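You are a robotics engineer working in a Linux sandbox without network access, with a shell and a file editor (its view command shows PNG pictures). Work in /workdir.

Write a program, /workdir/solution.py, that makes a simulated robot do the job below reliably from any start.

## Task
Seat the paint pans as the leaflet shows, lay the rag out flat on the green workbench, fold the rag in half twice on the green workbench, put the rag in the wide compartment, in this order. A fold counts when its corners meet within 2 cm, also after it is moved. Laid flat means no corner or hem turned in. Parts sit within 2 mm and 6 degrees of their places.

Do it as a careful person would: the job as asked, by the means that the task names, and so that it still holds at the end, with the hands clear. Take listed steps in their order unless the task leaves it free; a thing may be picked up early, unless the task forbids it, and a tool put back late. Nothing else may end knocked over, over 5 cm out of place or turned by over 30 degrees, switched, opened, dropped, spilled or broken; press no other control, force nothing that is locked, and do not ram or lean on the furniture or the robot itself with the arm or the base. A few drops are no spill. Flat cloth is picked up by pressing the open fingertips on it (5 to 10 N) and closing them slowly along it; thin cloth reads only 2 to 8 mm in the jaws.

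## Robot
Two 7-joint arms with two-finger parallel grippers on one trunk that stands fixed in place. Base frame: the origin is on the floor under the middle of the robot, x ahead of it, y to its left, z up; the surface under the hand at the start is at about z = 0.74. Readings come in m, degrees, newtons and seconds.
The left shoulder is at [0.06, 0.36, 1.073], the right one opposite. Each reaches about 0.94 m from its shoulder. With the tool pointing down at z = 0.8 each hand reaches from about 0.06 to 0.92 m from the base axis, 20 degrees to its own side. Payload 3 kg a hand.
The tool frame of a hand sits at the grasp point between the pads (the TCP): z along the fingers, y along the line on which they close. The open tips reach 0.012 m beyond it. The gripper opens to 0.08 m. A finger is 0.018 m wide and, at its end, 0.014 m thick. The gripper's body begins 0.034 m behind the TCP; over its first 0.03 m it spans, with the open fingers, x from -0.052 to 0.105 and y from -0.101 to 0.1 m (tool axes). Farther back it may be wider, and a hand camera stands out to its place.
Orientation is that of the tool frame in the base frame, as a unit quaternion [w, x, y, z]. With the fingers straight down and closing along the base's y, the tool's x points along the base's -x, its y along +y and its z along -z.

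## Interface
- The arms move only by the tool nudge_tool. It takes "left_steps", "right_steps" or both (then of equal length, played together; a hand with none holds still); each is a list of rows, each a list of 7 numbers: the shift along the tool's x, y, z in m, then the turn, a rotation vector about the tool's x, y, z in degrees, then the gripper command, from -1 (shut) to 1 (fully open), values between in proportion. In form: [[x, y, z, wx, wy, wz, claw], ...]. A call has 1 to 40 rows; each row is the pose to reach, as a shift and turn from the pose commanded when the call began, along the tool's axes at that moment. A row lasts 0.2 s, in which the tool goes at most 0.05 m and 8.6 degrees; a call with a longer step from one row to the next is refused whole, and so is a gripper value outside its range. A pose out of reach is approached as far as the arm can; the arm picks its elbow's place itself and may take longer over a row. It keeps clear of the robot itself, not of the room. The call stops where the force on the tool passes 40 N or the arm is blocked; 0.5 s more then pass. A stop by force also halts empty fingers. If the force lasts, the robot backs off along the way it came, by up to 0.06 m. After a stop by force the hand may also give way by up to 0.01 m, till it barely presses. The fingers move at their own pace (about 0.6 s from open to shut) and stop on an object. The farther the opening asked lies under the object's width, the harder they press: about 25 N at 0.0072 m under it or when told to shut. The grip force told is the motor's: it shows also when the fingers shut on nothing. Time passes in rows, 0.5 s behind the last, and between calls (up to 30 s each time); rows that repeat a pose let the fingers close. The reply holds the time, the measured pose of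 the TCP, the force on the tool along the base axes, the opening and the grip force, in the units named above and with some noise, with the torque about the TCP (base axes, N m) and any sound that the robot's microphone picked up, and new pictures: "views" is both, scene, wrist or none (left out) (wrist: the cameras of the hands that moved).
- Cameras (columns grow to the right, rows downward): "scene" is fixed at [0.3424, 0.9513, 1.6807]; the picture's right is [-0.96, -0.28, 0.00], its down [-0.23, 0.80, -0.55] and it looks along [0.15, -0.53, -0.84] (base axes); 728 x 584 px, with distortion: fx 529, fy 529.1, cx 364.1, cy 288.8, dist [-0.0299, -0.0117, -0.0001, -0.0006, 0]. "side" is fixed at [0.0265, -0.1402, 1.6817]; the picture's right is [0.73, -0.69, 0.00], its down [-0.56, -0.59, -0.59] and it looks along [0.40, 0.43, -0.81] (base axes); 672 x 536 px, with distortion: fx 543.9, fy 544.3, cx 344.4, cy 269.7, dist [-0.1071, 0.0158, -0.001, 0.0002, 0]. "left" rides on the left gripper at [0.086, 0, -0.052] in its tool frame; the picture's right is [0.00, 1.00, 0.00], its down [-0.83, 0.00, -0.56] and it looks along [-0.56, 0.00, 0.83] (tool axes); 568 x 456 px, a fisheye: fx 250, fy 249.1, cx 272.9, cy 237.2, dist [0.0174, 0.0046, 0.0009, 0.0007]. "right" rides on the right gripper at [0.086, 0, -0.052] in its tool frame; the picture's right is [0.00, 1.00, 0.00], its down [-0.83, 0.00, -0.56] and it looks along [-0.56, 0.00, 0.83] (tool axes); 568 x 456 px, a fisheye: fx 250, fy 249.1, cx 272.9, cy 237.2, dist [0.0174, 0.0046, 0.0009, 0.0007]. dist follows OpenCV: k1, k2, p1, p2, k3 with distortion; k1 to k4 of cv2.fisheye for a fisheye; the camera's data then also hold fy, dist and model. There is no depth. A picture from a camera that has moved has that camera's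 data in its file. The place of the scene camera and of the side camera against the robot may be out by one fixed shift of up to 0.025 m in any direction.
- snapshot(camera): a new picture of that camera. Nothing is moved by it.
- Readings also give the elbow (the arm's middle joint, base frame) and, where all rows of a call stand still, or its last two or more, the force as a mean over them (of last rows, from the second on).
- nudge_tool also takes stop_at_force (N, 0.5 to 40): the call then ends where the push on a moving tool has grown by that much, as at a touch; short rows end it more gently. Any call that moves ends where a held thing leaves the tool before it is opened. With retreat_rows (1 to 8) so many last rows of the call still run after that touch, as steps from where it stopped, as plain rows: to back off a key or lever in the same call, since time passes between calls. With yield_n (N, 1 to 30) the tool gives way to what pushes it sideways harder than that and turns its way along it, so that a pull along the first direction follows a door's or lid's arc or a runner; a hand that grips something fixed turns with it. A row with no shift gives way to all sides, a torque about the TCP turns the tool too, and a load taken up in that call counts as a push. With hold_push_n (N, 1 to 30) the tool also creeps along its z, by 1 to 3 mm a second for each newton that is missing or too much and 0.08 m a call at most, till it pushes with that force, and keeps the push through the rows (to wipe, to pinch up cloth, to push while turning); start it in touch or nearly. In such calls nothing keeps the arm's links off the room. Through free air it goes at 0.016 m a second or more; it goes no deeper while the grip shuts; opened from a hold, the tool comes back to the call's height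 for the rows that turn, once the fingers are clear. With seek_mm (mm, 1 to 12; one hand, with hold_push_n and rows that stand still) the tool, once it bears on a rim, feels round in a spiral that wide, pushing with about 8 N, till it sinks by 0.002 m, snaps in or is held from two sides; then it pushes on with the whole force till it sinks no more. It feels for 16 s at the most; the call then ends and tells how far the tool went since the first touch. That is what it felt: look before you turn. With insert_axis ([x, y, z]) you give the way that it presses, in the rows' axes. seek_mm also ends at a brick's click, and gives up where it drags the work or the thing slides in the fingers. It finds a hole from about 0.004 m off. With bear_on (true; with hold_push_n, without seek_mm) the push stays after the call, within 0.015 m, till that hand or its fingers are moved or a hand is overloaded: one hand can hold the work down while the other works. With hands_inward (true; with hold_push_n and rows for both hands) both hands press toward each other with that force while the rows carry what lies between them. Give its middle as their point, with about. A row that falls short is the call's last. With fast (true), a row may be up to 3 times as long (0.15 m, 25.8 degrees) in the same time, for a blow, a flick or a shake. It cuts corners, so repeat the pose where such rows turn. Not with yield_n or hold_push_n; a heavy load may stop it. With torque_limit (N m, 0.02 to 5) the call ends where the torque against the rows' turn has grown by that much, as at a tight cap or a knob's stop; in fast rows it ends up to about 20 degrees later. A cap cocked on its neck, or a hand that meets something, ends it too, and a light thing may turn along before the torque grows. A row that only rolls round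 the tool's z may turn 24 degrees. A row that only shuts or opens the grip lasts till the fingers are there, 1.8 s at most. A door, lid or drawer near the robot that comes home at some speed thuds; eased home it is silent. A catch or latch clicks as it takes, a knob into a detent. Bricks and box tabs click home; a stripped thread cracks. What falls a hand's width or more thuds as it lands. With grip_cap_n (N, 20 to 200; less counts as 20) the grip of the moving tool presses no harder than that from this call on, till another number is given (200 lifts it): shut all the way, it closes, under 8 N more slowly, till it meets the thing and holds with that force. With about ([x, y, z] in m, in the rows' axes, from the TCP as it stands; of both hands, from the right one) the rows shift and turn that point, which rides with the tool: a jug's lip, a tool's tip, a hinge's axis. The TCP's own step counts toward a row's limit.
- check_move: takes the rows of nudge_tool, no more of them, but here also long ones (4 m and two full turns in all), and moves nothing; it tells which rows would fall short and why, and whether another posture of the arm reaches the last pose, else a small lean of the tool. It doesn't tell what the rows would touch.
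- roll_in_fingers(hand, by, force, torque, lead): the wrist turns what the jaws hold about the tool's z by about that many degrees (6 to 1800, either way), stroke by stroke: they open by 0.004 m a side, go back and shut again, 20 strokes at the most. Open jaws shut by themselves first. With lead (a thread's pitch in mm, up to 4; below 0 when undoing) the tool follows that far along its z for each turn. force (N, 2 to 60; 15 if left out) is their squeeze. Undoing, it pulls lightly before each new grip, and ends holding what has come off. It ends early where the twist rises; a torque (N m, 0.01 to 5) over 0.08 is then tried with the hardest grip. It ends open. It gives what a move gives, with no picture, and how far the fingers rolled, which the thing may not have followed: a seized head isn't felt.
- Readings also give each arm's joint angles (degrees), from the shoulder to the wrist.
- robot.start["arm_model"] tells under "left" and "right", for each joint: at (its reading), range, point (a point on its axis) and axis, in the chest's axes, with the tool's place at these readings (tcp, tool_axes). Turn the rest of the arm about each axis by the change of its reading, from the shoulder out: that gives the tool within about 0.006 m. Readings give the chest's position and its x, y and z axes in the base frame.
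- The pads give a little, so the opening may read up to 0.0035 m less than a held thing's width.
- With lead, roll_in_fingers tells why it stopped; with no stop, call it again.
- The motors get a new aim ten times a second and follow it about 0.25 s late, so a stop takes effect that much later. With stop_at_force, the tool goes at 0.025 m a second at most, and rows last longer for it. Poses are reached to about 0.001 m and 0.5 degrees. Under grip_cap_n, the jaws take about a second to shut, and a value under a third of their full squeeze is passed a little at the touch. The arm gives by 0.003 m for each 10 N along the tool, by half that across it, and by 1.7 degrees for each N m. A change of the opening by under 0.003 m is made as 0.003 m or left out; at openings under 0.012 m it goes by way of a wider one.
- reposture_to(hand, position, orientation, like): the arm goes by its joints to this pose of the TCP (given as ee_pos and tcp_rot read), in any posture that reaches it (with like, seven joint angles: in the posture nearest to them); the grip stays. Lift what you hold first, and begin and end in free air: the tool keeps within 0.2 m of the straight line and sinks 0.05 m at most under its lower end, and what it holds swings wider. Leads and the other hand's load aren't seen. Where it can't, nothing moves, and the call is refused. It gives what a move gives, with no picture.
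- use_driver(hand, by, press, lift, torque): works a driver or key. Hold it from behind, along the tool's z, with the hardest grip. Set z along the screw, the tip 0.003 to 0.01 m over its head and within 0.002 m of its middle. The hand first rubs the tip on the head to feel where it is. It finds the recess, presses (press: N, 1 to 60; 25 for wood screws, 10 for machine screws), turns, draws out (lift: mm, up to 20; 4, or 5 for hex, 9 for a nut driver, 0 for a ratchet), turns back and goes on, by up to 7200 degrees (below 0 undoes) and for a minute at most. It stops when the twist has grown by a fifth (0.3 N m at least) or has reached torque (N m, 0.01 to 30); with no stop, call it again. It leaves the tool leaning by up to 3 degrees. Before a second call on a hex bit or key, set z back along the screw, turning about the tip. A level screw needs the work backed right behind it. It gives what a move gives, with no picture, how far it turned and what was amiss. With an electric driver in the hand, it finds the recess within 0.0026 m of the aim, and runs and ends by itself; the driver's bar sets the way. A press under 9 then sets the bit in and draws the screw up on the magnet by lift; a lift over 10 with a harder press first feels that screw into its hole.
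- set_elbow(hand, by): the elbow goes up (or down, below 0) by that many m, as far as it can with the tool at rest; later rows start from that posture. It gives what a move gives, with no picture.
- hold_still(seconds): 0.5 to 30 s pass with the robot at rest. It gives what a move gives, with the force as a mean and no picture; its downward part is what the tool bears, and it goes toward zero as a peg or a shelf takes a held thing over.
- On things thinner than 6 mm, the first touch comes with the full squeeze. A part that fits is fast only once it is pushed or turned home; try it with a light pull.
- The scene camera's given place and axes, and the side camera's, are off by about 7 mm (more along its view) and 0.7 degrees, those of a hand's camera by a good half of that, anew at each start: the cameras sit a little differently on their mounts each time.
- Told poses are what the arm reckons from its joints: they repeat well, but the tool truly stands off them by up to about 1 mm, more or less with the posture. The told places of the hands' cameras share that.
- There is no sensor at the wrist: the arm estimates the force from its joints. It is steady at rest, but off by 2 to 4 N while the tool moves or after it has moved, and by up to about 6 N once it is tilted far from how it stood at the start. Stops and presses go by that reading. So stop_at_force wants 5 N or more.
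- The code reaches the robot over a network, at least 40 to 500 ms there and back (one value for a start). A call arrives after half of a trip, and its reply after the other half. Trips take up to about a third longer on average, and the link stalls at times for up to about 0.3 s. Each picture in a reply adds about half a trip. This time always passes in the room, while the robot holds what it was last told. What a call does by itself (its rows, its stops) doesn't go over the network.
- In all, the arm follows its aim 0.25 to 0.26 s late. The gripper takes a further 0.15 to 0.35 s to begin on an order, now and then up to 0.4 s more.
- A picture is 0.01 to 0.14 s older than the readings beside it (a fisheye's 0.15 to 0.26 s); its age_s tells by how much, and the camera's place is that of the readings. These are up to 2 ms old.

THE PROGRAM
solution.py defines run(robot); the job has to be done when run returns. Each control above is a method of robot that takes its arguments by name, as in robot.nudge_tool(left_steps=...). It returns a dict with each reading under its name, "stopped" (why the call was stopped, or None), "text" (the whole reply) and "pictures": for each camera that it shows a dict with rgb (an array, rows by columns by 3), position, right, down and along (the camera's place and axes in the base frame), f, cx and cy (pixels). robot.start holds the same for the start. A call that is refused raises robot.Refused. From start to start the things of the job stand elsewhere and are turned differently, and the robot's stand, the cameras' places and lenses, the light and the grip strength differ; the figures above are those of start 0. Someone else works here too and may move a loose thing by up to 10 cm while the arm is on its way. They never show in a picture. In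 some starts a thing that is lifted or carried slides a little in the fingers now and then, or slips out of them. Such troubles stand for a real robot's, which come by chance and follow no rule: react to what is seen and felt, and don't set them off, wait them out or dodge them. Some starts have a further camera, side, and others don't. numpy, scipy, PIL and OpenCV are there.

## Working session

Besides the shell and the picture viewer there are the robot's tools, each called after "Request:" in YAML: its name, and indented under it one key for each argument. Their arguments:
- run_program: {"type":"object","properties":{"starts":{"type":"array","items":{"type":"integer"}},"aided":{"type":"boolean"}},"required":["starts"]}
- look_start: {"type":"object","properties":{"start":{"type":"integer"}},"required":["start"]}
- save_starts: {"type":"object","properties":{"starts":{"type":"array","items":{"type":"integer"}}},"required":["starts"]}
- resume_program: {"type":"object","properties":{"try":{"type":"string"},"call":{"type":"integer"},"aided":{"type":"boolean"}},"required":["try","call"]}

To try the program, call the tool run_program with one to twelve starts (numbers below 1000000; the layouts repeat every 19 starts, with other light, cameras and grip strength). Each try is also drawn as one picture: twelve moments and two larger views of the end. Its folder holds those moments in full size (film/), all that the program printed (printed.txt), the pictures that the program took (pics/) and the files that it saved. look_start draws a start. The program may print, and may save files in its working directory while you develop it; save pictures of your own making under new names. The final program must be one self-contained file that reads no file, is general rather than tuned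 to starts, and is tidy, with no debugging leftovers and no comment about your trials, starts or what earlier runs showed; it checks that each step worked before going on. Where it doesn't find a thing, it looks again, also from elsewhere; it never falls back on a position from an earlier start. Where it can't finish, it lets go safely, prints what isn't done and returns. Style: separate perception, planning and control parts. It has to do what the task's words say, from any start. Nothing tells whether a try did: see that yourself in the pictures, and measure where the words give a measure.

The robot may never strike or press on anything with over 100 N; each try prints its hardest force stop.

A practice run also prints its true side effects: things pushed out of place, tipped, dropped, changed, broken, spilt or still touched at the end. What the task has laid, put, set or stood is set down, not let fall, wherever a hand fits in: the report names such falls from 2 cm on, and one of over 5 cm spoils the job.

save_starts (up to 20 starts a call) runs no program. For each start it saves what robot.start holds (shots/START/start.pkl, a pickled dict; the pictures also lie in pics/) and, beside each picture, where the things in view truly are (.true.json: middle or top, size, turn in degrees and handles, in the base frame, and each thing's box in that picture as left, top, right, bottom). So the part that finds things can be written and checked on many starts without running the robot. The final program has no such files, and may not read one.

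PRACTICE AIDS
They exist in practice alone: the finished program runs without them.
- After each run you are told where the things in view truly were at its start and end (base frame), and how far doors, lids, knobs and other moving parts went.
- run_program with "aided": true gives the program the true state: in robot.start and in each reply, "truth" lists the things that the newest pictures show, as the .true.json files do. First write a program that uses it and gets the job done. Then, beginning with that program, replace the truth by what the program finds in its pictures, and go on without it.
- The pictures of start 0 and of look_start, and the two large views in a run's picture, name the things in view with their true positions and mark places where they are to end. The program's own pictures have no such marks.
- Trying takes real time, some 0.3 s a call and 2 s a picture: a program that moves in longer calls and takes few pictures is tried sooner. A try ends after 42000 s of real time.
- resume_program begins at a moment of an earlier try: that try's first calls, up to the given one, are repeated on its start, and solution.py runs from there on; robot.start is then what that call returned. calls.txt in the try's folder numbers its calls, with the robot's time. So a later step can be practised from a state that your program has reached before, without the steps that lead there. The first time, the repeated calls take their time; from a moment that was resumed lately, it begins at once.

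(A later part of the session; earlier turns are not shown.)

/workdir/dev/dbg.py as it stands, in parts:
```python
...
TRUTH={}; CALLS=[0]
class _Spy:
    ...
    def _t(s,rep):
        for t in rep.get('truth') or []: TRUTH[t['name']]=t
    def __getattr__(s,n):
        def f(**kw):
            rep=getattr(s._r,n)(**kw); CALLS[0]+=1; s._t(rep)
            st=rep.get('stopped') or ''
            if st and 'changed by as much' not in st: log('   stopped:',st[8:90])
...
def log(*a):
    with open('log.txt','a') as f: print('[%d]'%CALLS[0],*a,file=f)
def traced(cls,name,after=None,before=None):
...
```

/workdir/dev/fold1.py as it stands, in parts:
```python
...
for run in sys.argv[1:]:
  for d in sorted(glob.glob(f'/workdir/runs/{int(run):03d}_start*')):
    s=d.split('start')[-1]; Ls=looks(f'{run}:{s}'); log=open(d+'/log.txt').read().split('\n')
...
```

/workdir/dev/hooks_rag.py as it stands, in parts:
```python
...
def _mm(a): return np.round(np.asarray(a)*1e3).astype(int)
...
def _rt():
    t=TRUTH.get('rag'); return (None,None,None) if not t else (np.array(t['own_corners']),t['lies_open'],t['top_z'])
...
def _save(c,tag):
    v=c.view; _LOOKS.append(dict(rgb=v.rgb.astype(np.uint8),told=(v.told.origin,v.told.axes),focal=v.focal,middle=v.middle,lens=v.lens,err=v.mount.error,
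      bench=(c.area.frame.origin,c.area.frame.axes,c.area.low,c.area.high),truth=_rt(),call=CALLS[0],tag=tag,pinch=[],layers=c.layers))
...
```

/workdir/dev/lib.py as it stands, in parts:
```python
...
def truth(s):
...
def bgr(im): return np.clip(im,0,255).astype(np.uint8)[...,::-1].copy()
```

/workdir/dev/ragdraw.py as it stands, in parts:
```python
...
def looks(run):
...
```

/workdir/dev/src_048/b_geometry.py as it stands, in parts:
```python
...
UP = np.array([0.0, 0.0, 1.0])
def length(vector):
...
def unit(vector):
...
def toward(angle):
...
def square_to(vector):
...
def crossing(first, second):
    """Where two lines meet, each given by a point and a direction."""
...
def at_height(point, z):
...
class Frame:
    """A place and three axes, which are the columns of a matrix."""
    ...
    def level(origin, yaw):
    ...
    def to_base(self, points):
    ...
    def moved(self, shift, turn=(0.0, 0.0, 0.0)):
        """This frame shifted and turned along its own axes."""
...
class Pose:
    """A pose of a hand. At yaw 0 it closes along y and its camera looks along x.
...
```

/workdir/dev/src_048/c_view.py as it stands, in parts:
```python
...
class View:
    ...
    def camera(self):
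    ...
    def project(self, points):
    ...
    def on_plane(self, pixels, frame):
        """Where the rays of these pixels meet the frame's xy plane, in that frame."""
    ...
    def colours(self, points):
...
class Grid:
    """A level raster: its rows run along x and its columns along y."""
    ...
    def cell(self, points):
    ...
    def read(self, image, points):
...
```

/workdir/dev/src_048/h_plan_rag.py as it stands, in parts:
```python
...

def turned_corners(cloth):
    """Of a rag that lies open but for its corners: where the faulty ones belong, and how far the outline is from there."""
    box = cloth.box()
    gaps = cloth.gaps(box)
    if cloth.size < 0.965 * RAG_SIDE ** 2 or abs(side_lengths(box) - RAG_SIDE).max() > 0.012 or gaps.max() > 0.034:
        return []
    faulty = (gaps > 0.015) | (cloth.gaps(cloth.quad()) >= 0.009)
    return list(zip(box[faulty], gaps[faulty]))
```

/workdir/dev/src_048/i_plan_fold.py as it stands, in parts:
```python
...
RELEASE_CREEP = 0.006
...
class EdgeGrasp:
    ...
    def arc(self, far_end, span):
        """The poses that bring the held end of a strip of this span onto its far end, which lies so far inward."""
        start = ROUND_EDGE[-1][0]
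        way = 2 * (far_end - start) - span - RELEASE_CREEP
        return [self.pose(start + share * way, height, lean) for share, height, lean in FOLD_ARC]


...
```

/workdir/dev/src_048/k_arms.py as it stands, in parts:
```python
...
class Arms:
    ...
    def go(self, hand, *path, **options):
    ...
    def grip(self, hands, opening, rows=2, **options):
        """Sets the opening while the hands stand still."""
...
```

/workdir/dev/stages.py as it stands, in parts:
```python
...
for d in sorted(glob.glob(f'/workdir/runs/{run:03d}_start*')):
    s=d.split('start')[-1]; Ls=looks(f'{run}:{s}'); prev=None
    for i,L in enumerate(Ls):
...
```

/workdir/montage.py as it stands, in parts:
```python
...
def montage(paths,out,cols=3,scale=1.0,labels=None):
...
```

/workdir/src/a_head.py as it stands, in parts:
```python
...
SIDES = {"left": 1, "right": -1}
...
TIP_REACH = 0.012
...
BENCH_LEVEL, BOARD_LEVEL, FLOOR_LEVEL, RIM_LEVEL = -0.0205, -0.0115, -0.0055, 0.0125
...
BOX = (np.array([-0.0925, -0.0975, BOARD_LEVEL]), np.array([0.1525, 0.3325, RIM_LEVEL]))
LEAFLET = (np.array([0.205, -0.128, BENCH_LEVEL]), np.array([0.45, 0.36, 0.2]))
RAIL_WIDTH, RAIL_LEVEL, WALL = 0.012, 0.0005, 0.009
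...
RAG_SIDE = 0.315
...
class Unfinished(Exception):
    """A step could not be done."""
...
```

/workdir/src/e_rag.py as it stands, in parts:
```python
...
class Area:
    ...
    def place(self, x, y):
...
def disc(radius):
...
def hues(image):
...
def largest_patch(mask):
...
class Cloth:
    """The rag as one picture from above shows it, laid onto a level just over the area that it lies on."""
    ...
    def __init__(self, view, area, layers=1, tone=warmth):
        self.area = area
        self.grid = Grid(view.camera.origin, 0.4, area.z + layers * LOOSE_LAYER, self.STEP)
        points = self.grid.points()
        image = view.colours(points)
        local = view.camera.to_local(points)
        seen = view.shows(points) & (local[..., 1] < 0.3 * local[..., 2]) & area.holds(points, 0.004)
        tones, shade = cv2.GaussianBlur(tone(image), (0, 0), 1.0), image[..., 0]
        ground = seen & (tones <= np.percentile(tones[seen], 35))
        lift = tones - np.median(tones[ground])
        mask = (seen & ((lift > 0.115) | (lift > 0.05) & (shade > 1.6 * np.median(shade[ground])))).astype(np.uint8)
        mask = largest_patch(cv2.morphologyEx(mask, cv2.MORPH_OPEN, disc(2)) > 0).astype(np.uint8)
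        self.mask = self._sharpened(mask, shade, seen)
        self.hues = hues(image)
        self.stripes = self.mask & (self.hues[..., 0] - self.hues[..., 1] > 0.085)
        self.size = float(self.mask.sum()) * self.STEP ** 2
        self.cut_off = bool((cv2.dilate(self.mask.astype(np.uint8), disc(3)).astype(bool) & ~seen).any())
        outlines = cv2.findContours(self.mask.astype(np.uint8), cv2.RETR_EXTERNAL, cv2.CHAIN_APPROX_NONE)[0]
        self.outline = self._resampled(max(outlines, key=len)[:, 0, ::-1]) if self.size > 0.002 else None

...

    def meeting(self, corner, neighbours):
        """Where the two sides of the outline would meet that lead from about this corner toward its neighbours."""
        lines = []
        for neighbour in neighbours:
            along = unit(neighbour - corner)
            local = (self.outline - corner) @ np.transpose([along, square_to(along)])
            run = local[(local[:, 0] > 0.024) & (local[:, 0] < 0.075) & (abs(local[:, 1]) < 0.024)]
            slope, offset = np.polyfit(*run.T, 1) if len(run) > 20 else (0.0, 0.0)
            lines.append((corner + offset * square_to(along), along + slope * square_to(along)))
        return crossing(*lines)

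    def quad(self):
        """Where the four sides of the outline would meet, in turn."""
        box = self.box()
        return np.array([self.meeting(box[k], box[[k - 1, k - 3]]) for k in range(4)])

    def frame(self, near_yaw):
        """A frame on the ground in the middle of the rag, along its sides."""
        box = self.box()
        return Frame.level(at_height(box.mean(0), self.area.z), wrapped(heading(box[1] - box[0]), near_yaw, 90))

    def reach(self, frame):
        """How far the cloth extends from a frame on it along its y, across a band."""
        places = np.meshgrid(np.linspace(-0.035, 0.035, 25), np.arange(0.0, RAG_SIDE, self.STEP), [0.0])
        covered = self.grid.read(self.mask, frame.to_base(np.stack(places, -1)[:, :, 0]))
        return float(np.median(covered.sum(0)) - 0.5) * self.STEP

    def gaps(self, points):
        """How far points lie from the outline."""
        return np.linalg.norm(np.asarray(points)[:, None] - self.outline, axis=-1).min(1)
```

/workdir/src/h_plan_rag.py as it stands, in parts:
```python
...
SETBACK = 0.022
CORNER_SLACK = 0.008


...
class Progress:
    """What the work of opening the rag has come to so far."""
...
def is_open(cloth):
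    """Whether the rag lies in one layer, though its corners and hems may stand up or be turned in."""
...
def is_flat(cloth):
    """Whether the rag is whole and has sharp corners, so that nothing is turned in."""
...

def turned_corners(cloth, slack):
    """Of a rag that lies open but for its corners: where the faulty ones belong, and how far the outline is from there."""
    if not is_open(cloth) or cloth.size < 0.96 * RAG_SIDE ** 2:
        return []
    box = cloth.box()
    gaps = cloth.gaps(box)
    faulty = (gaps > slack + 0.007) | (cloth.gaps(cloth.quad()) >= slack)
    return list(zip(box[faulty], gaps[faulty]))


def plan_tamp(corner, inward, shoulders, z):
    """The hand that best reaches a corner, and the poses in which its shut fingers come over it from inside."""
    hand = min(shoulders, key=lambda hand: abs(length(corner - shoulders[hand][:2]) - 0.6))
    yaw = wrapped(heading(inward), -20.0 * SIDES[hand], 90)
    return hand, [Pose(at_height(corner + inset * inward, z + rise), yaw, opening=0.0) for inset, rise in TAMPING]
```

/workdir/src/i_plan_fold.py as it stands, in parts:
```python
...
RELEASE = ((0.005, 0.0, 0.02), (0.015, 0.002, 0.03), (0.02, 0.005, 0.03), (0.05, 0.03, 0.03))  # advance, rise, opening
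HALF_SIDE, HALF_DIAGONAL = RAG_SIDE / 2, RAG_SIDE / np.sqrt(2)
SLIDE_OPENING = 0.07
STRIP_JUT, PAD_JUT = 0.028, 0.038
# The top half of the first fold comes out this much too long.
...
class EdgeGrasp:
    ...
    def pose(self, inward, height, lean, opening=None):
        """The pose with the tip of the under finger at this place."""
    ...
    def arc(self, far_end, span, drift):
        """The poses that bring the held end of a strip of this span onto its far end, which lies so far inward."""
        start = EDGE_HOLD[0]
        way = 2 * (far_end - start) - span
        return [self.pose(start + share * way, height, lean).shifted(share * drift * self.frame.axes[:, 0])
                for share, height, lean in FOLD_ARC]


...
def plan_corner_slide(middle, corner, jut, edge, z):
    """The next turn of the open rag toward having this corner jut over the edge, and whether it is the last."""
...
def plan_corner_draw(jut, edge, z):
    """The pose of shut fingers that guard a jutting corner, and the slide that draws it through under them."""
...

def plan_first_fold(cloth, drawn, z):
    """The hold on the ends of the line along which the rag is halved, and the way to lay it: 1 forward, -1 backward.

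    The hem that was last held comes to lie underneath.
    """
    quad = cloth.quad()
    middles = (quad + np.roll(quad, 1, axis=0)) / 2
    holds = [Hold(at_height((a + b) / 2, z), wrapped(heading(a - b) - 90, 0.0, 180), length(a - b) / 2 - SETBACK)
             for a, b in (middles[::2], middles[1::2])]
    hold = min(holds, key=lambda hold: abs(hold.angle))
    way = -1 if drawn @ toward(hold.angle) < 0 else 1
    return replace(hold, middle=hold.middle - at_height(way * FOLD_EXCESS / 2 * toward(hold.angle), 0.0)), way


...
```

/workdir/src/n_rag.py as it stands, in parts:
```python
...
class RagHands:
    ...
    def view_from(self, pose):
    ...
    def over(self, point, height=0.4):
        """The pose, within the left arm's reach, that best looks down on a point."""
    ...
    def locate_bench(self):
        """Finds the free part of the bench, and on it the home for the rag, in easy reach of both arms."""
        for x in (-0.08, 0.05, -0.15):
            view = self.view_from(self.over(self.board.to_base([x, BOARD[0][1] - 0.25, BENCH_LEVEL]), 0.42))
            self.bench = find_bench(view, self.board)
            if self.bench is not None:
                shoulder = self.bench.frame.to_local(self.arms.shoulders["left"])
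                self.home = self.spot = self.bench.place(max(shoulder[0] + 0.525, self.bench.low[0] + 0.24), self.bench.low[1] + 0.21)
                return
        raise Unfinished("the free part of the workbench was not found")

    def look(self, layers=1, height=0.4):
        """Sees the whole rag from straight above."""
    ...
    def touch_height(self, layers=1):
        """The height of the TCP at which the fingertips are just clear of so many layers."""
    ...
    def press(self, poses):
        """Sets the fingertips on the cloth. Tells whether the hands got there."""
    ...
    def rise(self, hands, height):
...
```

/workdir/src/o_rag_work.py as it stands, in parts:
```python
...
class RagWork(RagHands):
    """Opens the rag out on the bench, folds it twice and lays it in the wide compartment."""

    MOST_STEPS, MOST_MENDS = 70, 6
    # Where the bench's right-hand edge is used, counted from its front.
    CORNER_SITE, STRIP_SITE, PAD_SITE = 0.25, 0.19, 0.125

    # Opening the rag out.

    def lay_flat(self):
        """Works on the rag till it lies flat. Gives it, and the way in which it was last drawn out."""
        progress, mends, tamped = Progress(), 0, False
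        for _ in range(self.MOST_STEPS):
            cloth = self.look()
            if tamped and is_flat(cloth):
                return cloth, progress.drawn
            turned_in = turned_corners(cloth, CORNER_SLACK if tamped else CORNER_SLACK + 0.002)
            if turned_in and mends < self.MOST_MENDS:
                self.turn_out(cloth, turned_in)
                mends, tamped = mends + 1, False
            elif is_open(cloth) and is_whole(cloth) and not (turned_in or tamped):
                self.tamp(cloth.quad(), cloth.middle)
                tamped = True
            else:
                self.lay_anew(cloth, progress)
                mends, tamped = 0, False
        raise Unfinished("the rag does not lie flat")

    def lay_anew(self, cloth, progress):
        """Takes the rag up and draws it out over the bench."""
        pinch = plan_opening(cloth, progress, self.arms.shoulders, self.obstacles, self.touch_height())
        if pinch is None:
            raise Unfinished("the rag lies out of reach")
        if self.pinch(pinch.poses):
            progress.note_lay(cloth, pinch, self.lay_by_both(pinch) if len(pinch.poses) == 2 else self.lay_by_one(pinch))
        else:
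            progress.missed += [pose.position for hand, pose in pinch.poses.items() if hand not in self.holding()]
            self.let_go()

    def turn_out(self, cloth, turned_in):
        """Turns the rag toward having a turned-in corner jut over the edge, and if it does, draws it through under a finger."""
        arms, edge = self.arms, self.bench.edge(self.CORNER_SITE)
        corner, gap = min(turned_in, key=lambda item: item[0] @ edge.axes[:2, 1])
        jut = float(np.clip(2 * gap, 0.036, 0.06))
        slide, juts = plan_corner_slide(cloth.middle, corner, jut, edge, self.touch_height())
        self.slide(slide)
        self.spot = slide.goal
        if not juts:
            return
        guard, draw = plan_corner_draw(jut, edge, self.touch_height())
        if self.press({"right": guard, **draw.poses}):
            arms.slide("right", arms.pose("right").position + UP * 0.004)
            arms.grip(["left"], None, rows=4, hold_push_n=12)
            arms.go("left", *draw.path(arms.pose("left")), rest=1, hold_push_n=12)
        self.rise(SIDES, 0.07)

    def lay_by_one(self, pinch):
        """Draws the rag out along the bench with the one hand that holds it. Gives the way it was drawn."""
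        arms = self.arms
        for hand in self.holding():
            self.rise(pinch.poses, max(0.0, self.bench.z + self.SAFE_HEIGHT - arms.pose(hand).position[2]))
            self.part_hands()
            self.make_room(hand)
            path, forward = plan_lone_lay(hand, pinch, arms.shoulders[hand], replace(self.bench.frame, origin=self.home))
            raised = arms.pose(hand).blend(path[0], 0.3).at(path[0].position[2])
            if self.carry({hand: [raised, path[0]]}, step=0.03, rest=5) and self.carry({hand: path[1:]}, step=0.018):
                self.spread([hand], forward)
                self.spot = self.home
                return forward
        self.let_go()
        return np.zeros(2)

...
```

```bash
cd /workdir && python - <<'EOF'
p='/workdir/src/e_rag.py'; s=open(p).read()
old=s[s.index("    def meeting(self"):s.index("    def frame(self, near_yaw):")]
new='''    def quad(self):
        """Where the four sides of the outline would meet, in turn, judged by their stretches near each corner."""
        box, points = self.box(), []
        for k, corner in enumerate(box):
            lines = []
            for neighbour in (box[k - 1], box[(k + 1) % 4]):
                along = unit(neighbour - corner)
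                local = (self.outline - corner) @ np.transpose([along, square_to(along)])
                run = local[(local[:, 0] > 0.024) & (local[:, 0] < 0.075) & (abs(local[:, 1]) < 0.024)]
                slope, offset = np.polyfit(*run.T, 1) if len(run) > 20 else (0.0, 0.0)
                lines.append((corner + offset * square_to(along), along + slope * square_to(along)))
            points.append(crossing(*lines))
        return np.array(points)

    def tip_height(self, corner, other_view):
        """How high the tip at this corner stands, which is where a picture from elsewhere agrees best on it."""
        eye = self.view.camera.origin
        ray = at_height(self.outline[(self.outline @ (corner - self.middle)).argmax()], self.grid.z) - eye

        def likeness(height):
            spot = eye + ray * (self.area.z + height - eye[2]) / ray[2]
            patch = Grid(spot, 0.008, spot[2], self.STEP).points()
            return np.corrcoef([view.colours(patch)[..., 0].ravel() for view in (self.view, other_view)])[0, 1]

        return float(max(np.arange(-0.004, 0.035, 0.001), key=likeness))

'''
s=s.replace(old,new).replace("        self.area = area\n","        self.view, self.area = view, area\n")
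open(p,'w').write(s)
EOF
cat > dev/curl_test.py <<'EOF'
exec(open('/workdir/dev/lib.py').read()); exec(open('/workdir/dev/ragdraw.py').read())
rows=[]; ims=[]
for d in sorted(glob.glob(f'/workdir/runs/059_start*')):
    s=d.split('start')[-1]; Ls=looks(f'59:{s}'); far=None
    for i,L in enumerate(Ls):
        if L['tag']=='look' and L['layers']==1: last=L; far=None
        if L['tag']!='flatc': continue
        far=far or Cloth(last['view'],L['area']); q=far.box(); k=np.linalg.norm(q-L['corner'][0][:2],axis=1).argmin()
        T=L['truth'][0]; j=np.linalg.norm(T[:,:2]-q[k],axis=1).argmin()
        if length(L['view'].camera.origin[:2]-q[k])>.03: continue
        rows.append((round((T[j,2]-.74)*1e3),round(far.tip_height(q[k],L['view'])*1e3)))
print(sorted(rows)[::-1])
EOF
python dev/curl_test.py
```

```text
[(25, 21), (25, 21), (13, 8), (7, 6), (7, 6), (6, 10), (6, 10), (6, 6), (4, 5), (3, 3), (3, 3), (2, 2), (2, 2), (2, 1), (2, 1), (2, 1), (1, 4), (1, 4), (1, 4), (1, 2), (1, 2), (1, 2), (1, 2), (1, 1), (1, 1), (1, 1), (1, 1), (1, 1), (1, 1), (1, 0), (1, 0), (1, 0), (1, 0), (1, 0), (1, 0), (1, -3)]
```

```bash
cd /workdir && python - <<'EOF'
p='src/o_rag_work.py'; s=open(p).read()
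old=s[s.index("    def lay_flat(self):"):s.index("    def lay_anew(self")]
new='''    def lay_flat(self):
        """Works on the rag till it lies flat. Gives it, and the way in which it was last drawn out."""
        progress, mends = Progress(), 0
        for _ in range(self.MOST_STEPS):
            cloth = self.look()
            mends += 1
            if is_flat(cloth):
                curled = curled_corners(cloth, self.view_from(self.over(self.spot + 0.22 * self.bench.frame.axes[:, 1])))
                if not curled or mends > self.MOST_MENDS:
                    return cloth, progress.drawn
                self.uncurl(cloth, curled)
            elif turned_corners(cloth) and mends <= self.MOST_MENDS:
                self.turn_out(cloth, turned_corners(cloth))
            else:
                self.lay_anew(cloth, progress)
                mends = 0
        raise Unfinished("the rag does not lie flat")

'''
s=s.replace(old,new)
old=s[s.index("    def turn_out(self"):s.index("    def lay_by_one(self")]
new='''    def guard_corner(self, cloth, corner, jut):
        """Turns the rag toward having a corner jut over the edge. Once it does, sets the right hand's fingers just
        over it and the left hand's on the rag, and gives the poses in which the left hand draws it back."""
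        arms, edge = self.arms, self.bench.edge(self.CORNER_SITE)
        slide, juts = plan_corner_slide(cloth.middle, corner, jut, edge, self.touch_height())
        self.slide(slide)
        self.spot = slide.goal
        guard, draw = plan_corner_draw(jut, edge, self.touch_height())
        if not juts or not self.press({"right": guard, **draw.poses}):
            return []
        arms.slide("right", arms.pose("right").position + UP * 0.004)
        return draw.path(arms.pose("left"))

    def draw(self, path):
        self.arms.grip(["left"], None, rows=4, hold_push_n=12)
        self.arms.go("left", *path, rest=1, hold_push_n=12)

    def turn_out(self, cloth, corners):
        """Unfolds a turned-in corner by drawing it through between the edge and the fingers."""
        corner = min(corners, key=lambda corner: corner[1])
        path = self.guard_corner(cloth, corner, float(np.clip(2 * cloth.gaps([corner])[0], 0.036, 0.06)))
        if path:
            self.draw(path)
            self.rise(SIDES, 0.07)

    def uncurl(self, cloth, corners):
        """Takes the curl out of a corner by bending it down over the edge in two places."""
        path = self.guard_corner(cloth, min(corners, key=lambda corner: corner[1]), CURL_JUT)
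        if path:
            for stretch in (path[:2], path[2:]):
                self.arms.go("right", *plan_corner_bend(self.bench.edge(self.CORNER_SITE)), step=0.008)
                self.draw(stretch)
            self.rise(SIDES, 0.07)

'''
s=s.replace(old,new).replace("MOST_STEPS, MOST_MENDS = 70, 6","MOST_STEPS, MOST_MENDS = 70, 10")
open(p,'w').write(s)

p='src/h_plan_rag.py'; s=open(p).read()
old=s[s.index("def turned_corners("):s.index("def plan_tamp(")]
new='''def turned_corners(cloth):
    """Of a rag that lies open but for its corners: where those belong that are turned in."""
    if not is_open(cloth) or cloth.size < 0.96 * RAG_SIDE ** 2:
        return []
    box = cloth.box()
    return list(box[(cloth.gaps(box) > CORNER_SLACK + 0.007) | (cloth.gaps(cloth.quad()) >= CORNER_SLACK)])


def curled_corners(cloth, other_view):
    """The corners whose tips stand up."""
    return [corner for corner in cloth.box() if cloth.tip_height(corner, other_view) > CURL_SLACK]


'''
s=s.replace(old,new).replace("CORNER_SLACK = 0.008\n","CORNER_SLACK, CURL_SLACK = 0.008, 0.0075\n")
open(p,'w').write(s)

p='src/i_plan_fold.py'; s=open(p).read()
s=s.replace("STRIP_JUT, PAD_JUT = 0.028, 0.038","CURL_JUT, STRIP_JUT, PAD_JUT = 0.034, 0.028, 0.038")
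s=s.replace('''def plan_first_fold(''','''def plan_corner_bend(edge):
    """The poses in which shut fingers push a jutting corner down just beyond the edge, and rise again."""
    return [Pose(edge.to_base([0.0, -0.0145, TIP_REACH + height]), edge.yaw + 90) for height in (0.006, -0.006, -0.006, 0.025)]


def plan_first_fold(''')
s=s.replace("way = 2 * (far_end - start) - span\n","way = 2 * (far_end - start) - span - RELEASE_CREEP\n").replace("HALF_SIDE, HALF_DIAGONAL =","RELEASE_CREEP = 0.002\nHALF_SIDE, HALF_DIAGONAL =")
open(p,'w').write(s)
p='src/a_head.py'; s=open(p).read()
s=s.replace("LEAFLET = (np.array([0.205, -0.128, BENCH_LEVEL]), np.array([0.45, 0.36, 0.2]))","LEAFLET = (np.array([0.205, -0.22, BENCH_LEVEL]), np.array([0.45, 0.39, 0.2]))")
open(p,'w').write(s)
EOF
cat >> dev/hooks_rag.py <<'EOF'
_cc=curled_corners
def curled_corners(cloth,other):
    T=_rt()[0]; b=cloth.box()
    class C: pass
    c=C(); c.view=other; c.area=cloth.area; c.layers=0; _save(c,'other')
    log('  curls est',_mm([cloth.tip_height(k,other) for k in b]),'true',None if T is None else _mm([T[np.linalg.norm(T[:,:2]-k,axis=1).argmin(),2]-.74 for k in b]))
    return _cc(cloth,other)
traced(RagWork,'uncurl',None,lambda s,*a: log('  uncurl'))
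traced(RagWork,'turn_out',None,lambda s,*a: log('  turn out'))
traced(RagWork,'draw',None,lambda s,*a: log('  draw',s.arms.reading['left_joint angles']))
EOF
grep -n "LEAFLET" src/*.py; grep -n "def clearance" -B22 -A12 src/g_plan_paint.py
./go.sh dev/curl.py 'arms,r=_resume(robot,err=E68); r.lay_flat()'
```

```text
src/a_head.py:43:LEAFLET = (np.array([0.205, -0.22, BENCH_LEVEL]), np.array([0.45, 0.39, 0.2]))
src/n_rag.py:16:        self.obstacles = [Block(board, *pair) for pair in (BOARD, BOX, LEAFLET)]
28-    for y in (board_low[1], board_high[1] - RAIL_WIDTH):
29-        fixed.append(((board_low[0], y, BOARD_LEVEL), (board_high[0], y + RAIL_WIDTH, RAIL_LEVEL)))
30-    loose = [(low, at_height(high, FLOOR_LEVEL)), (at_height(TRAY_LOW, FLOOR_LEVEL), at_height(TRAY_HIGH, 0.0))]
31-    for y in (low[1], TRAY_HIGH[1], high[1] - WALL):
32-        loose.append(((low[0], y, low[2]), (high[0], y + WALL, high[2])))
33-    for x in (low[0], high[0] - WALL):
34-        loose.append(((x, low[1], low[2]), (x + WALL, high[1], high[2])))
35-    return [Block(board, *pair) for pair in fixed] + [Block(tray, *pair) for pair in loose]
36-
37-
38-def hand_points(opening):
39-    """Points on the fingers and on the face of the gripper's body, in the tool frame."""
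40-    heights, thicknesses = np.transpose(FINGER_PROFILE)
41-    points = [(x, side * (opening / 2 + share * np.interp(height, heights, thicknesses)), TIP_REACH - height)
42-              for height in (0.0, 0.004, 0.009, 0.015, 0.02, 0.026, 0.031)
43-              for side in (1, -1) for share in (0.0, 0.33, 0.67, 1.0)
44-              for x in np.linspace(-0.5, 0.5, 4) * FINGER_WIDTH]
45-    points += [(x, y, TIP_REACH - heights[-1]) for xs, ys in BODY_SPANS
46-               for x in np.linspace(*xs, 4) for y in np.linspace(*ys, 9)]
47-    return np.array(points)
48-
49-
50:def clearance(pose, blocks):
51-    points = pose.frame.to_base(hand_points(pose.opening))
52-    return min(float(block.distance(points).min()) for block in blocks)
53-
54-
55-def viewpoint(target, yaw, pitch, distance, opening=MAX_OPENING):
56-    """The pose whose camera looks at the target from this far. More pitch looks more steeply down."""
57-    pose = Pose(np.zeros(3), yaw, pitch * toward(yaw), opening)
58-    return pose.shifted(target - pose.frame.to_base(CAMERA_PLACE + distance * CAMERA_AXIS))
59-
60-
61-@dataclass(frozen=True)
62-class PanGrasp:
```

Request:
resume_program:
  try: "059_start68"
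  call: 118
  aided: true

```text
start 68: the program ran to its end; ended at 392 s after 28 calls; force stops 0; side effects: none; picture: runs/063_start68/film.png
truly, at the start (base frame, m): yellow paint pan middle [0.416, 0.613, 0.756], turned -150.0 degrees; orange paint pan middle [0.329, 0.762, 0.756], turned 90.0 degrees; red paint pan middle [0.408, 0.466, 0.756], turned 0.0 degrees; pink paint pan middle [0.345, 0.384, 0.756], turned 2.0 degrees; purple paint pan middle [0.345, 0.712, 0.756], turned -3.0 degrees; blue paint pan middle [0.408, 0.384, 0.756], turned 3.0 degrees; teal paint pan middle [0.4, 0.536, 0.756], turned 23.0 degrees; green paint pan middle [0.345, 0.466, 0.756], turned -1.0 degrees; brown paint pan middle [0.311, 0.554, 0.754], turned 61.0 degrees; black paint pan middle [0.356, 0.628, 0.756], turned -94.0 degrees; rag middle [0.589, 0.05, 0.765], its own corners [[0.624, 0.074, 0.741], [0.547, 0.141, 0.748], [0.611, 0.038, 0.792], [0.593, -0.097, 0.741]], 24% lying open; green workbench top [0.707, 0.518, 0.74], turned 90.0 degrees; wide compartment top [0.577, 0.641, 0.755], turned 90.0 degrees; paint board middle [0.515, 0.548, 0.75], turned -90.0 degrees; sketch box middle [0.577, 0.548, 0.761], turned -90.0 degrees
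truly, at the end (base frame, m): yellow paint pan middle [0.416, 0.613, 0.756], turned -150.0 degrees; orange paint pan middle [0.329, 0.762, 0.756], turned 90.0 degrees; red paint pan middle [0.408, 0.466, 0.756], turned 0.0 degrees; pink paint pan middle [0.345, 0.384, 0.756], turned 2.0 degrees; purple paint pan middle [0.345, 0.712, 0.756], turned -3.0 degrees; blue paint pan middle [0.408, 0.384, 0.756], turned 3.0 degrees; teal paint pan middle [0.4, 0.536, 0.756], turned 23.0 degrees; green paint pan middle [0.345, 0.466, 0.756], turned -1.0 degrees; brown paint pan middle [0.311, 0.554, 0.754], turned 61.0 degrees; black paint pan middle [0.356, 0.628, 0.756], turned -94.0 degrees; rag middle [0.535, 0.049, 0.741], its own corners [[0.315, 0.05, 0.741], [0.53, -0.175, 0.741], [0.751, 0.044, 0.744], [0.539, 0.273, 0.741]], 100% lying open; green workbench top [0.707, 0.518, 0.74], turned 90.0 degrees; wide compartment top [0.577, 0.641, 0.755], turned 90.0 degrees; sketch box middle [0.577, 0.548, 0.761], turned -90.0 degrees; blue t-shirt middle [0.765, -0.329, 0.735], its own corners (two of the hem, then the upper outer ends) [[0.77, -0.248, 0.702], [0.788, -0.324, 0.701], [0.667, -0.345, 0.701], [0.838, -0.268, 0.703]], the middle of its top edge [0.712, -0.421, 0.702], 17% lying open; paint board middle [0.515, 0.548, 0.75], turned -90.0 degrees
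```

```bash
cd /workdir && cut -c1-150 runs/063_start68/log.txt
```

```text
[4] look 0 L1 size 1.00 [317 309 310 313]  open 1.0 0.754 ears FLAT [5 1 2 4] z [ 1 14  4  1] t 342
[6]   curls est [ 0 11  3  1] true [ 1 14  4  1]
[6]   uncurl
[6]   slide [535  51] [535  -4] -1
[18]   draw [13.1, 31.5, 8.6, 130.6, -14.4, 18.7, -55.8]
[21]   draw [11.4, 31.2, 8.7, 131.7, -14.6, 18.0, -57.1]
[26] look 2 L1 size 1.00 [318 311 312 314]  open 1.0 0.747 ears FLAT [4 3 2 3] z [1 1 4 1] t 388
[28]   curls est [ 0 -1  3  2] true [1 1 4 1]
```

```bash
cd /workdir; cat > /tmp/leaf.py <<'EOF'
exec(open('/workdir/dev/lib.py').read()); exec(open('/workdir/dev/ragdraw.py').read())
ims=[]
for s in (61,67,69,71,59,66):
    Ls=[L for L in looks(f'59:{s}') if L['tag']=='look']; L=max(Ls,key=lambda L:L['view'].camera.origin[0]); A=L['area']
    g=Grid(A.place(.2,-.03),.16,.74,.001); im=bgr(L['view'].colours(g.points()))
    P=lambda p: tuple(int(round(v)) for v in g.cell(np.asarray(p))[::-1])
    for y in (-.15,-.1,-.05,0): cv2.line(im,P(A.place(.04,y)),P(A.place(.36,y)),(0,255,255),1)
    for x in (.15,.2,.25): cv2.line(im,P(A.place(x,-.19)),P(A.place(x,.13)),(0,255,255),1)
    cv2.putText(im,'%d %s'%(s,np.round(A.frame.origin[:2],2)),(4,18),0,.6,(255,255,255),2); ims.append(im)
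montage(ims,'v/a.png',3,1.0)
EOF
python /tmp/leaf.py
```

```text
(no output)
```

View /workdir/v/a.png

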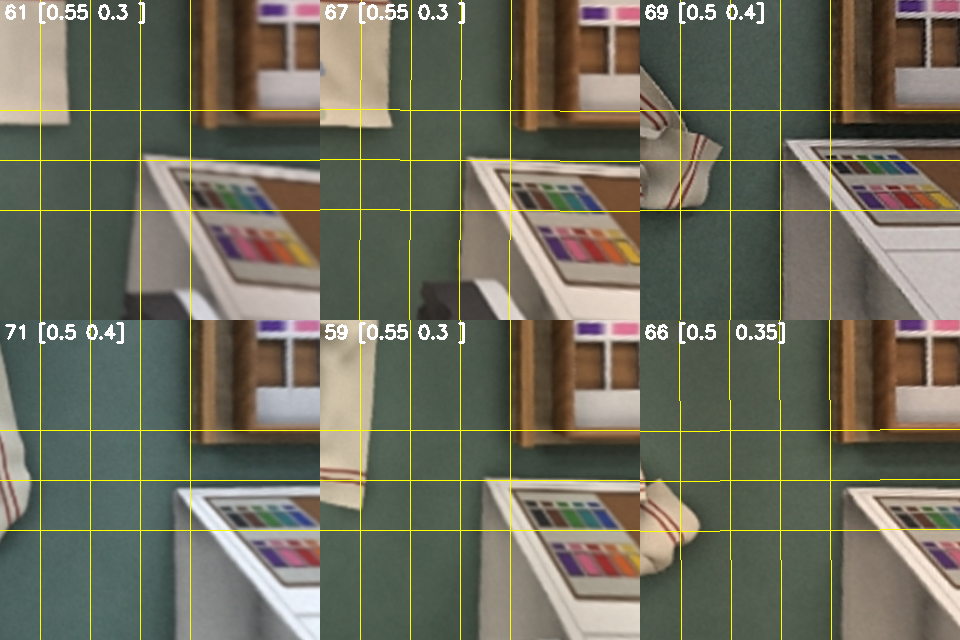

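```bash
cd /workdir && sed -i 's/LEAFLET = (np.array(\[0.205, -0.22,/LEAFLET = (np.array([0.205, -0.17,/' src/a_head.py && sed -i 's/self.bench.low\[1\] + 0.21)/self.bench.low[1] + 0.205)/' src/n_rag.py && python - <<'EOF'
p='/workdir/dev/dbg.py'; s=open(p).read()
s=s.replace("        for t in rep.get('truth') or []: TRUTH[t['name']]=t\n","""        for t in rep.get('truth') or []:
            o=TRUTH.get(t['name'])
            if o and t['name'] in ('paint leaflet','sketch box','paint board','blue t-shirt') and length(np.subtract(o['middle'],t['middle']))>.0021: log('   MOVED',t['name'],o['middle'],t['middle'])
            TRUTH[t['name']]=t
""")
open(p,'w').write(s)
EOF
cat > closeups.py <<'EOF'
# closeups.py cols scale tag RUN:START ... : crops of close-up pictures round the true corners
exec(open('/workdir/dev/lib.py').read()); exec(open('/workdir/dev/ragdraw.py').read())
ims=[]
for r in sys.argv[4:]:
    for L in [L for L in looks(r) if L['tag']==sys.argv[3]][-2:]:
        v=L['view']; T=L['truth'][0]; c=v.project(T.mean(0)).astype(int); h=75
        im=cv2.resize(bgr(v.rgb)[max(0,c[1]-h):c[1]+h,max(0,c[0]-h):c[0]+h],None,fx=3,fy=3,interpolation=cv2.INTER_CUBIC)
        for t in T: cv2.circle(im,tuple(((v.project(t)-[max(0,c[0]-h),max(0,c[1]-h)]+.5)*3).astype(int)),3,(255,0,255),-1)
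        gap=max(length(T[i]-T[j]) for i in range(4) for j in range(i)); cv2.putText(im,'%s gap %.0f'%(r,gap*1e3),(4,22),0,.8,(255,255,255),2); ims.append(im)
montage(ims,'v/a.png',int(sys.argv[1]),float(sys.argv[2]))
EOF
python closeups.py 4 0.75 padc 59:66 59:67 59:68 59:71 59:74 59:58 59:64 59:57
```

```text
(no output)
```

View /workdir/v/a.png

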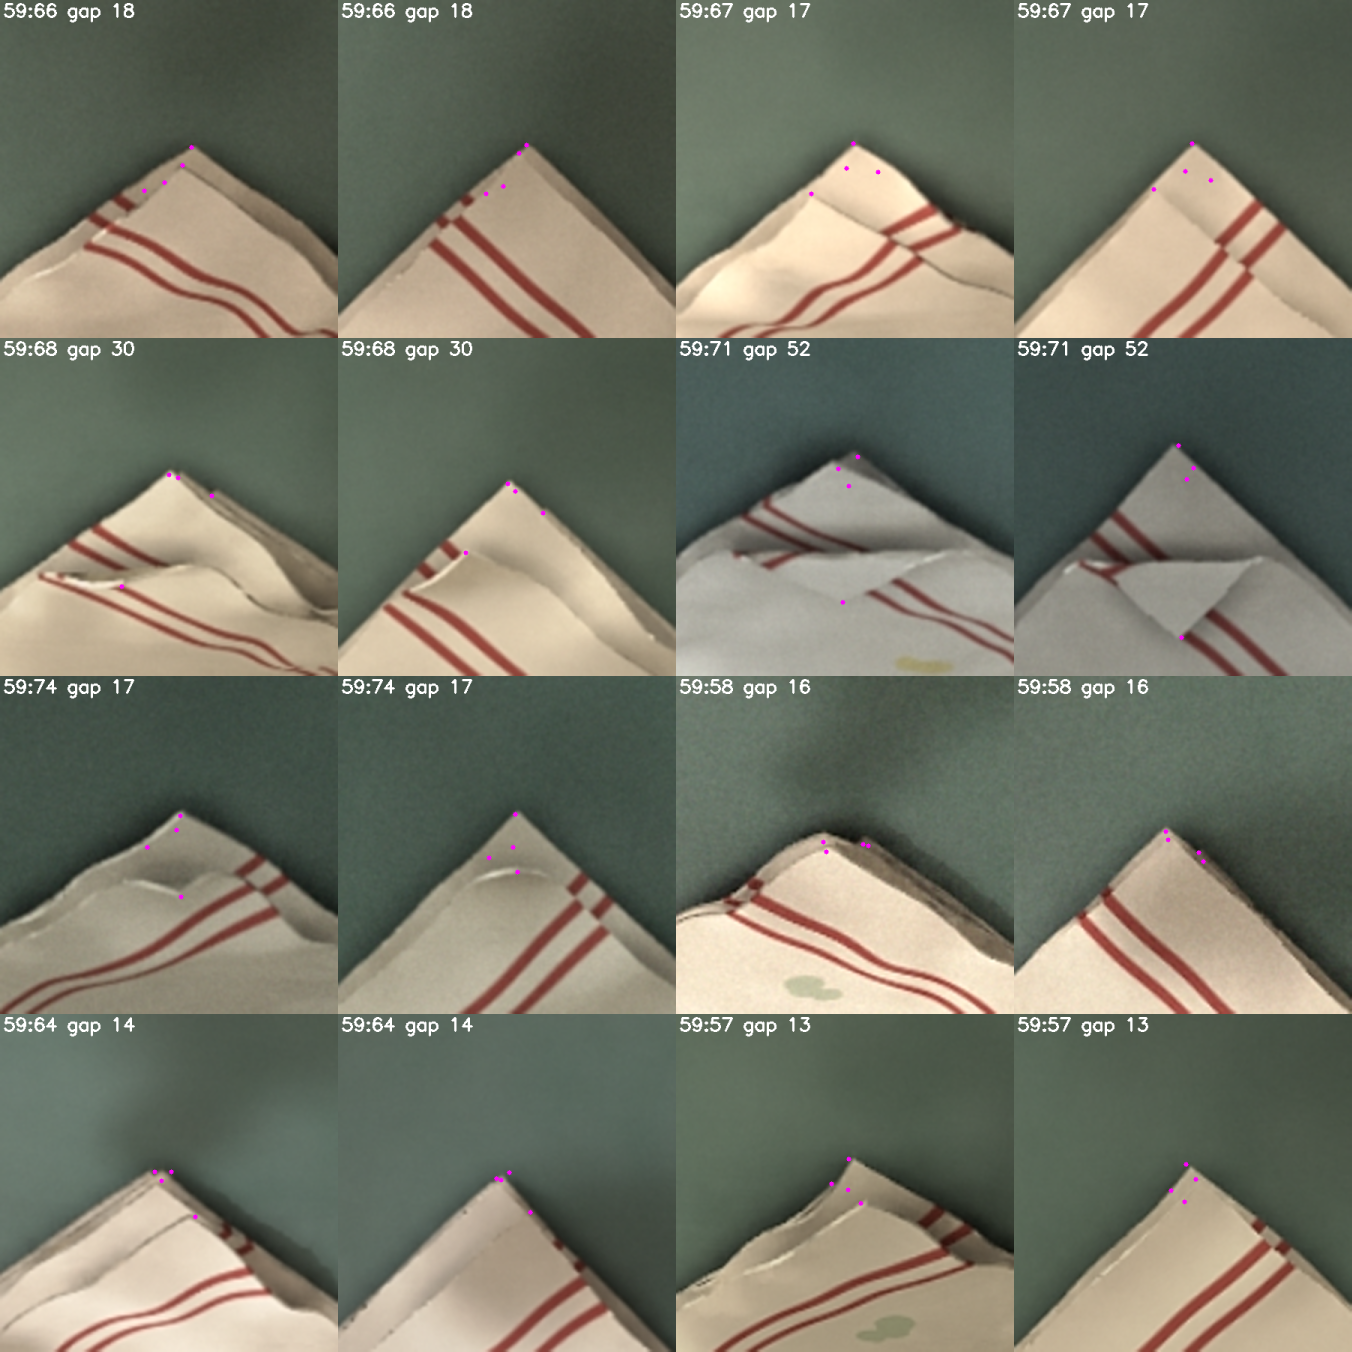

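```bash
cd /workdir && cat > src/f_tips.py <<'EOF'


class Tips:
    """The corner of the folded rag where its tips meet, as a close picture shows it on the ground.

    The corner's frame has its x along the diagonal, into the rag. Seen aslant from outside, a raised
    tip seems to lie farther in, so that its height adds to the gap.
    """

    STEP = 0.0005

    def __init__(self, view, corner):
        self.spots = Grid([0.025, 0.0], np.array([0.045, 0.03]), 0.0, self.STEP).points()
        image = view.colours(corner.to_base(self.spots))
        smooth = cv2.GaussianBlur(image, (0, 0), 1.0)
        inner = self.spots[..., 0] > 0.045
        tint = np.linalg.norm(hues(smooth) - np.median(hues(smooth)[inner], axis=0), axis=-1)
        cloth = ((tint < 0.03) & (smooth[..., 0] > 0.5 * np.median(smooth[inner, 0]))).astype(np.uint8)
        cloth = cv2.morphologyEx(cv2.morphologyEx(cloth, cv2.MORPH_OPEN, disc(2)), cv2.MORPH_CLOSE, disc(8))
        cloth = np.logical_or.accumulate(largest_patch(cloth > 0) | inner)
        marks = cv2.morphologyEx((cloth & (tint > TINT)).astype(np.uint8), cv2.MORPH_OPEN, disc(1))
        edges = self._edges(np.log(image.sum(-1) + 20), cloth & (cv2.dilate(marks, disc(MARK_R)) == 0), inner)
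        edges[~cloth] = -1.0
        edges[cloth.argmax(0), np.arange(cloth.shape[1])] = 1.0
        self.outline, self.border = (self.spots[rows, np.arange(len(rows)), :2] for rows in (cloth.argmax(0), self._innermost(edges)))
        self.dbg = image, edges

    @property
    def points(self):
        """The top layer's tip, and those of the layers that jut out from under it."""
        return np.array([line[(line @ toward(angle)).argmin()] for line, angle in ((self.border, 0), (self.outline, -22), (self.outline, 0), (self.outline, 22))])

    @property
    def gap(self):
        return float(np.linalg.norm(self.points[:, None] - self.points, axis=-1).max())

    @staticmethod
    def _edges(level, plain, inner):
        """From 0 to 1, how surely a thin edge runs through each cell of plain cloth."""
        weights = plain.astype(np.float32)
        fine = weights * (level - cv2.GaussianBlur(level * weights, (0, 0), SIG) / (cv2.GaussianBlur(weights, (0, 0), SIG) + 1e-6))
        strokes = [cv2.line(np.zeros((13, 13), np.float32), (0, 6 - rise), (12, 6 + rise), 1 / 13) for rise in (-6, -3, 0, 3, 6)]
        strength = np.max([abs(cv2.filter2D(cv2.GaussianBlur(fine, (0, 0), 0.7), -1, stroke)) for stroke in strokes], axis=0)
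        least = max(EDGE_T, NOISE * np.median(strength[inner & plain]))
        return np.minimum(1.0, 1.3 * strength / np.maximum(least, ndimage.maximum_filter1d(strength, 9, axis=0))) ** 2

    @staticmethod
    def _innermost(edges):
        """The row in each column of the innermost unbroken line of edges across the raster."""
        gains = edges + MU * np.arange(len(edges))[:, None]
        steps, totals, moves = np.arange(-3, 4), gains[:, 0], []
        for column in gains.T[1:]:
            options = np.array([np.roll(totals, -step) - BEND * max(0, abs(step) - 1) for step in steps])
            totals = options.max(0) + column
            moves.append(steps[options.argmax(0)])
        rows = [totals.argmax()]
        for move in moves[::-1]:
            rows.append((rows[-1] + move[rows[-1]]) % len(edges))
        return rows[::-1]


EDGE_T, NOISE, MU, BEND, TINT, MARK_R, SIG = 0.008, 4.0, 0.008, 0.3, 0.025, 4, 2.0
EOF
cat > dev/tips_test.py <<'EOF'
exec(open('/workdir/dev/lib.py').read()); exec(open('/workdir/dev/ragdraw.py').read())
# tips_test.py which(0 slanted,1 steep) "overrides" RUN:TAG...
exec(sys.argv[2]); ims=[]; res=[]
for spec in sys.argv[3:]:
  run,tag=spec.split(':')
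  for d in sorted(glob.glob(f'/workdir/runs/{int(run):03d}_start*')):
    s=d.split('start')[-1]; Ls=[L for L in looks(f'{run}:{s}') if L['tag']==tag]
    for L in (Ls if sys.argv[1]=='a' else Ls[int(sys.argv[1])::2]):
        T=L['truth'][0]; v=L['view']
        if 'corner' in L: corner=Frame(*L['corner']).moved([0,0,0],UP*(0 if L.get('diag') else 45))
        else: corner=Frame.level(at_height(T[(T[:,:2]@toward(-45)).argmin()]+[.002,.001,0],.757),-52)
        t=Tips(v,corner); A=v.on_plane(v.project(T),corner)[:,:2]; G=lambda P: np.linalg.norm(P[:,None]-P,axis=-1).max()*1e3
        res.append((s,round(G(T)),round(G(A)),round(t.gap*1e3)))
        im,e=t.dbg; out=bgr(im*200/np.percentile(im,90)); out=cv2.resize(out[20:140],None,fx=2,fy=2,interpolation=cv2.INTER_CUBIC)
        P=lambda q: tuple(int(x) for x in (((np.asarray(q)[:2]-t.spots[0,0,:2])/t.STEP-[20,0]+.5)*2)[::-1])
        for p in t.border[::2]: cv2.circle(out,P(p),0,(255,60,0),-1)
        for p in A: cv2.circle(out,P(p),2,(255,0,255),-1)
        for p in t.points: cv2.circle(out,P(p),5,(0,255,255),1)
        cv2.putText(out,'%s G%d A%d e%d'%res[-1],(4,14),0,.5,(255,255,255),1); ims.append(out)
        if globals().get('SHOW'): ims.append(cv2.resize(bgr(np.clip(e[20:140,:,None],0,1).repeat(3,2)*255),None,fx=2,fy=2))
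err=np.array([r[3]-r[2] for r in res]); print('est-apparent',err,'bad',(abs(err)>4).sum(),'of',len(err))
montage(ims,'v/a.png',8,.75)
EOF
python dev/tips_test.py 0 "pass" 58:close 59:close 59:padc
```

```text
est-apparent [ -1   2  32  43   5 -15  44   1  47  44  -2   1  36  54  47  44  40   2   2   6 -35   0 -13 -11   1  50   0  50  41   2  -7  34   1   0 -23  31] bad 23 of 36
```

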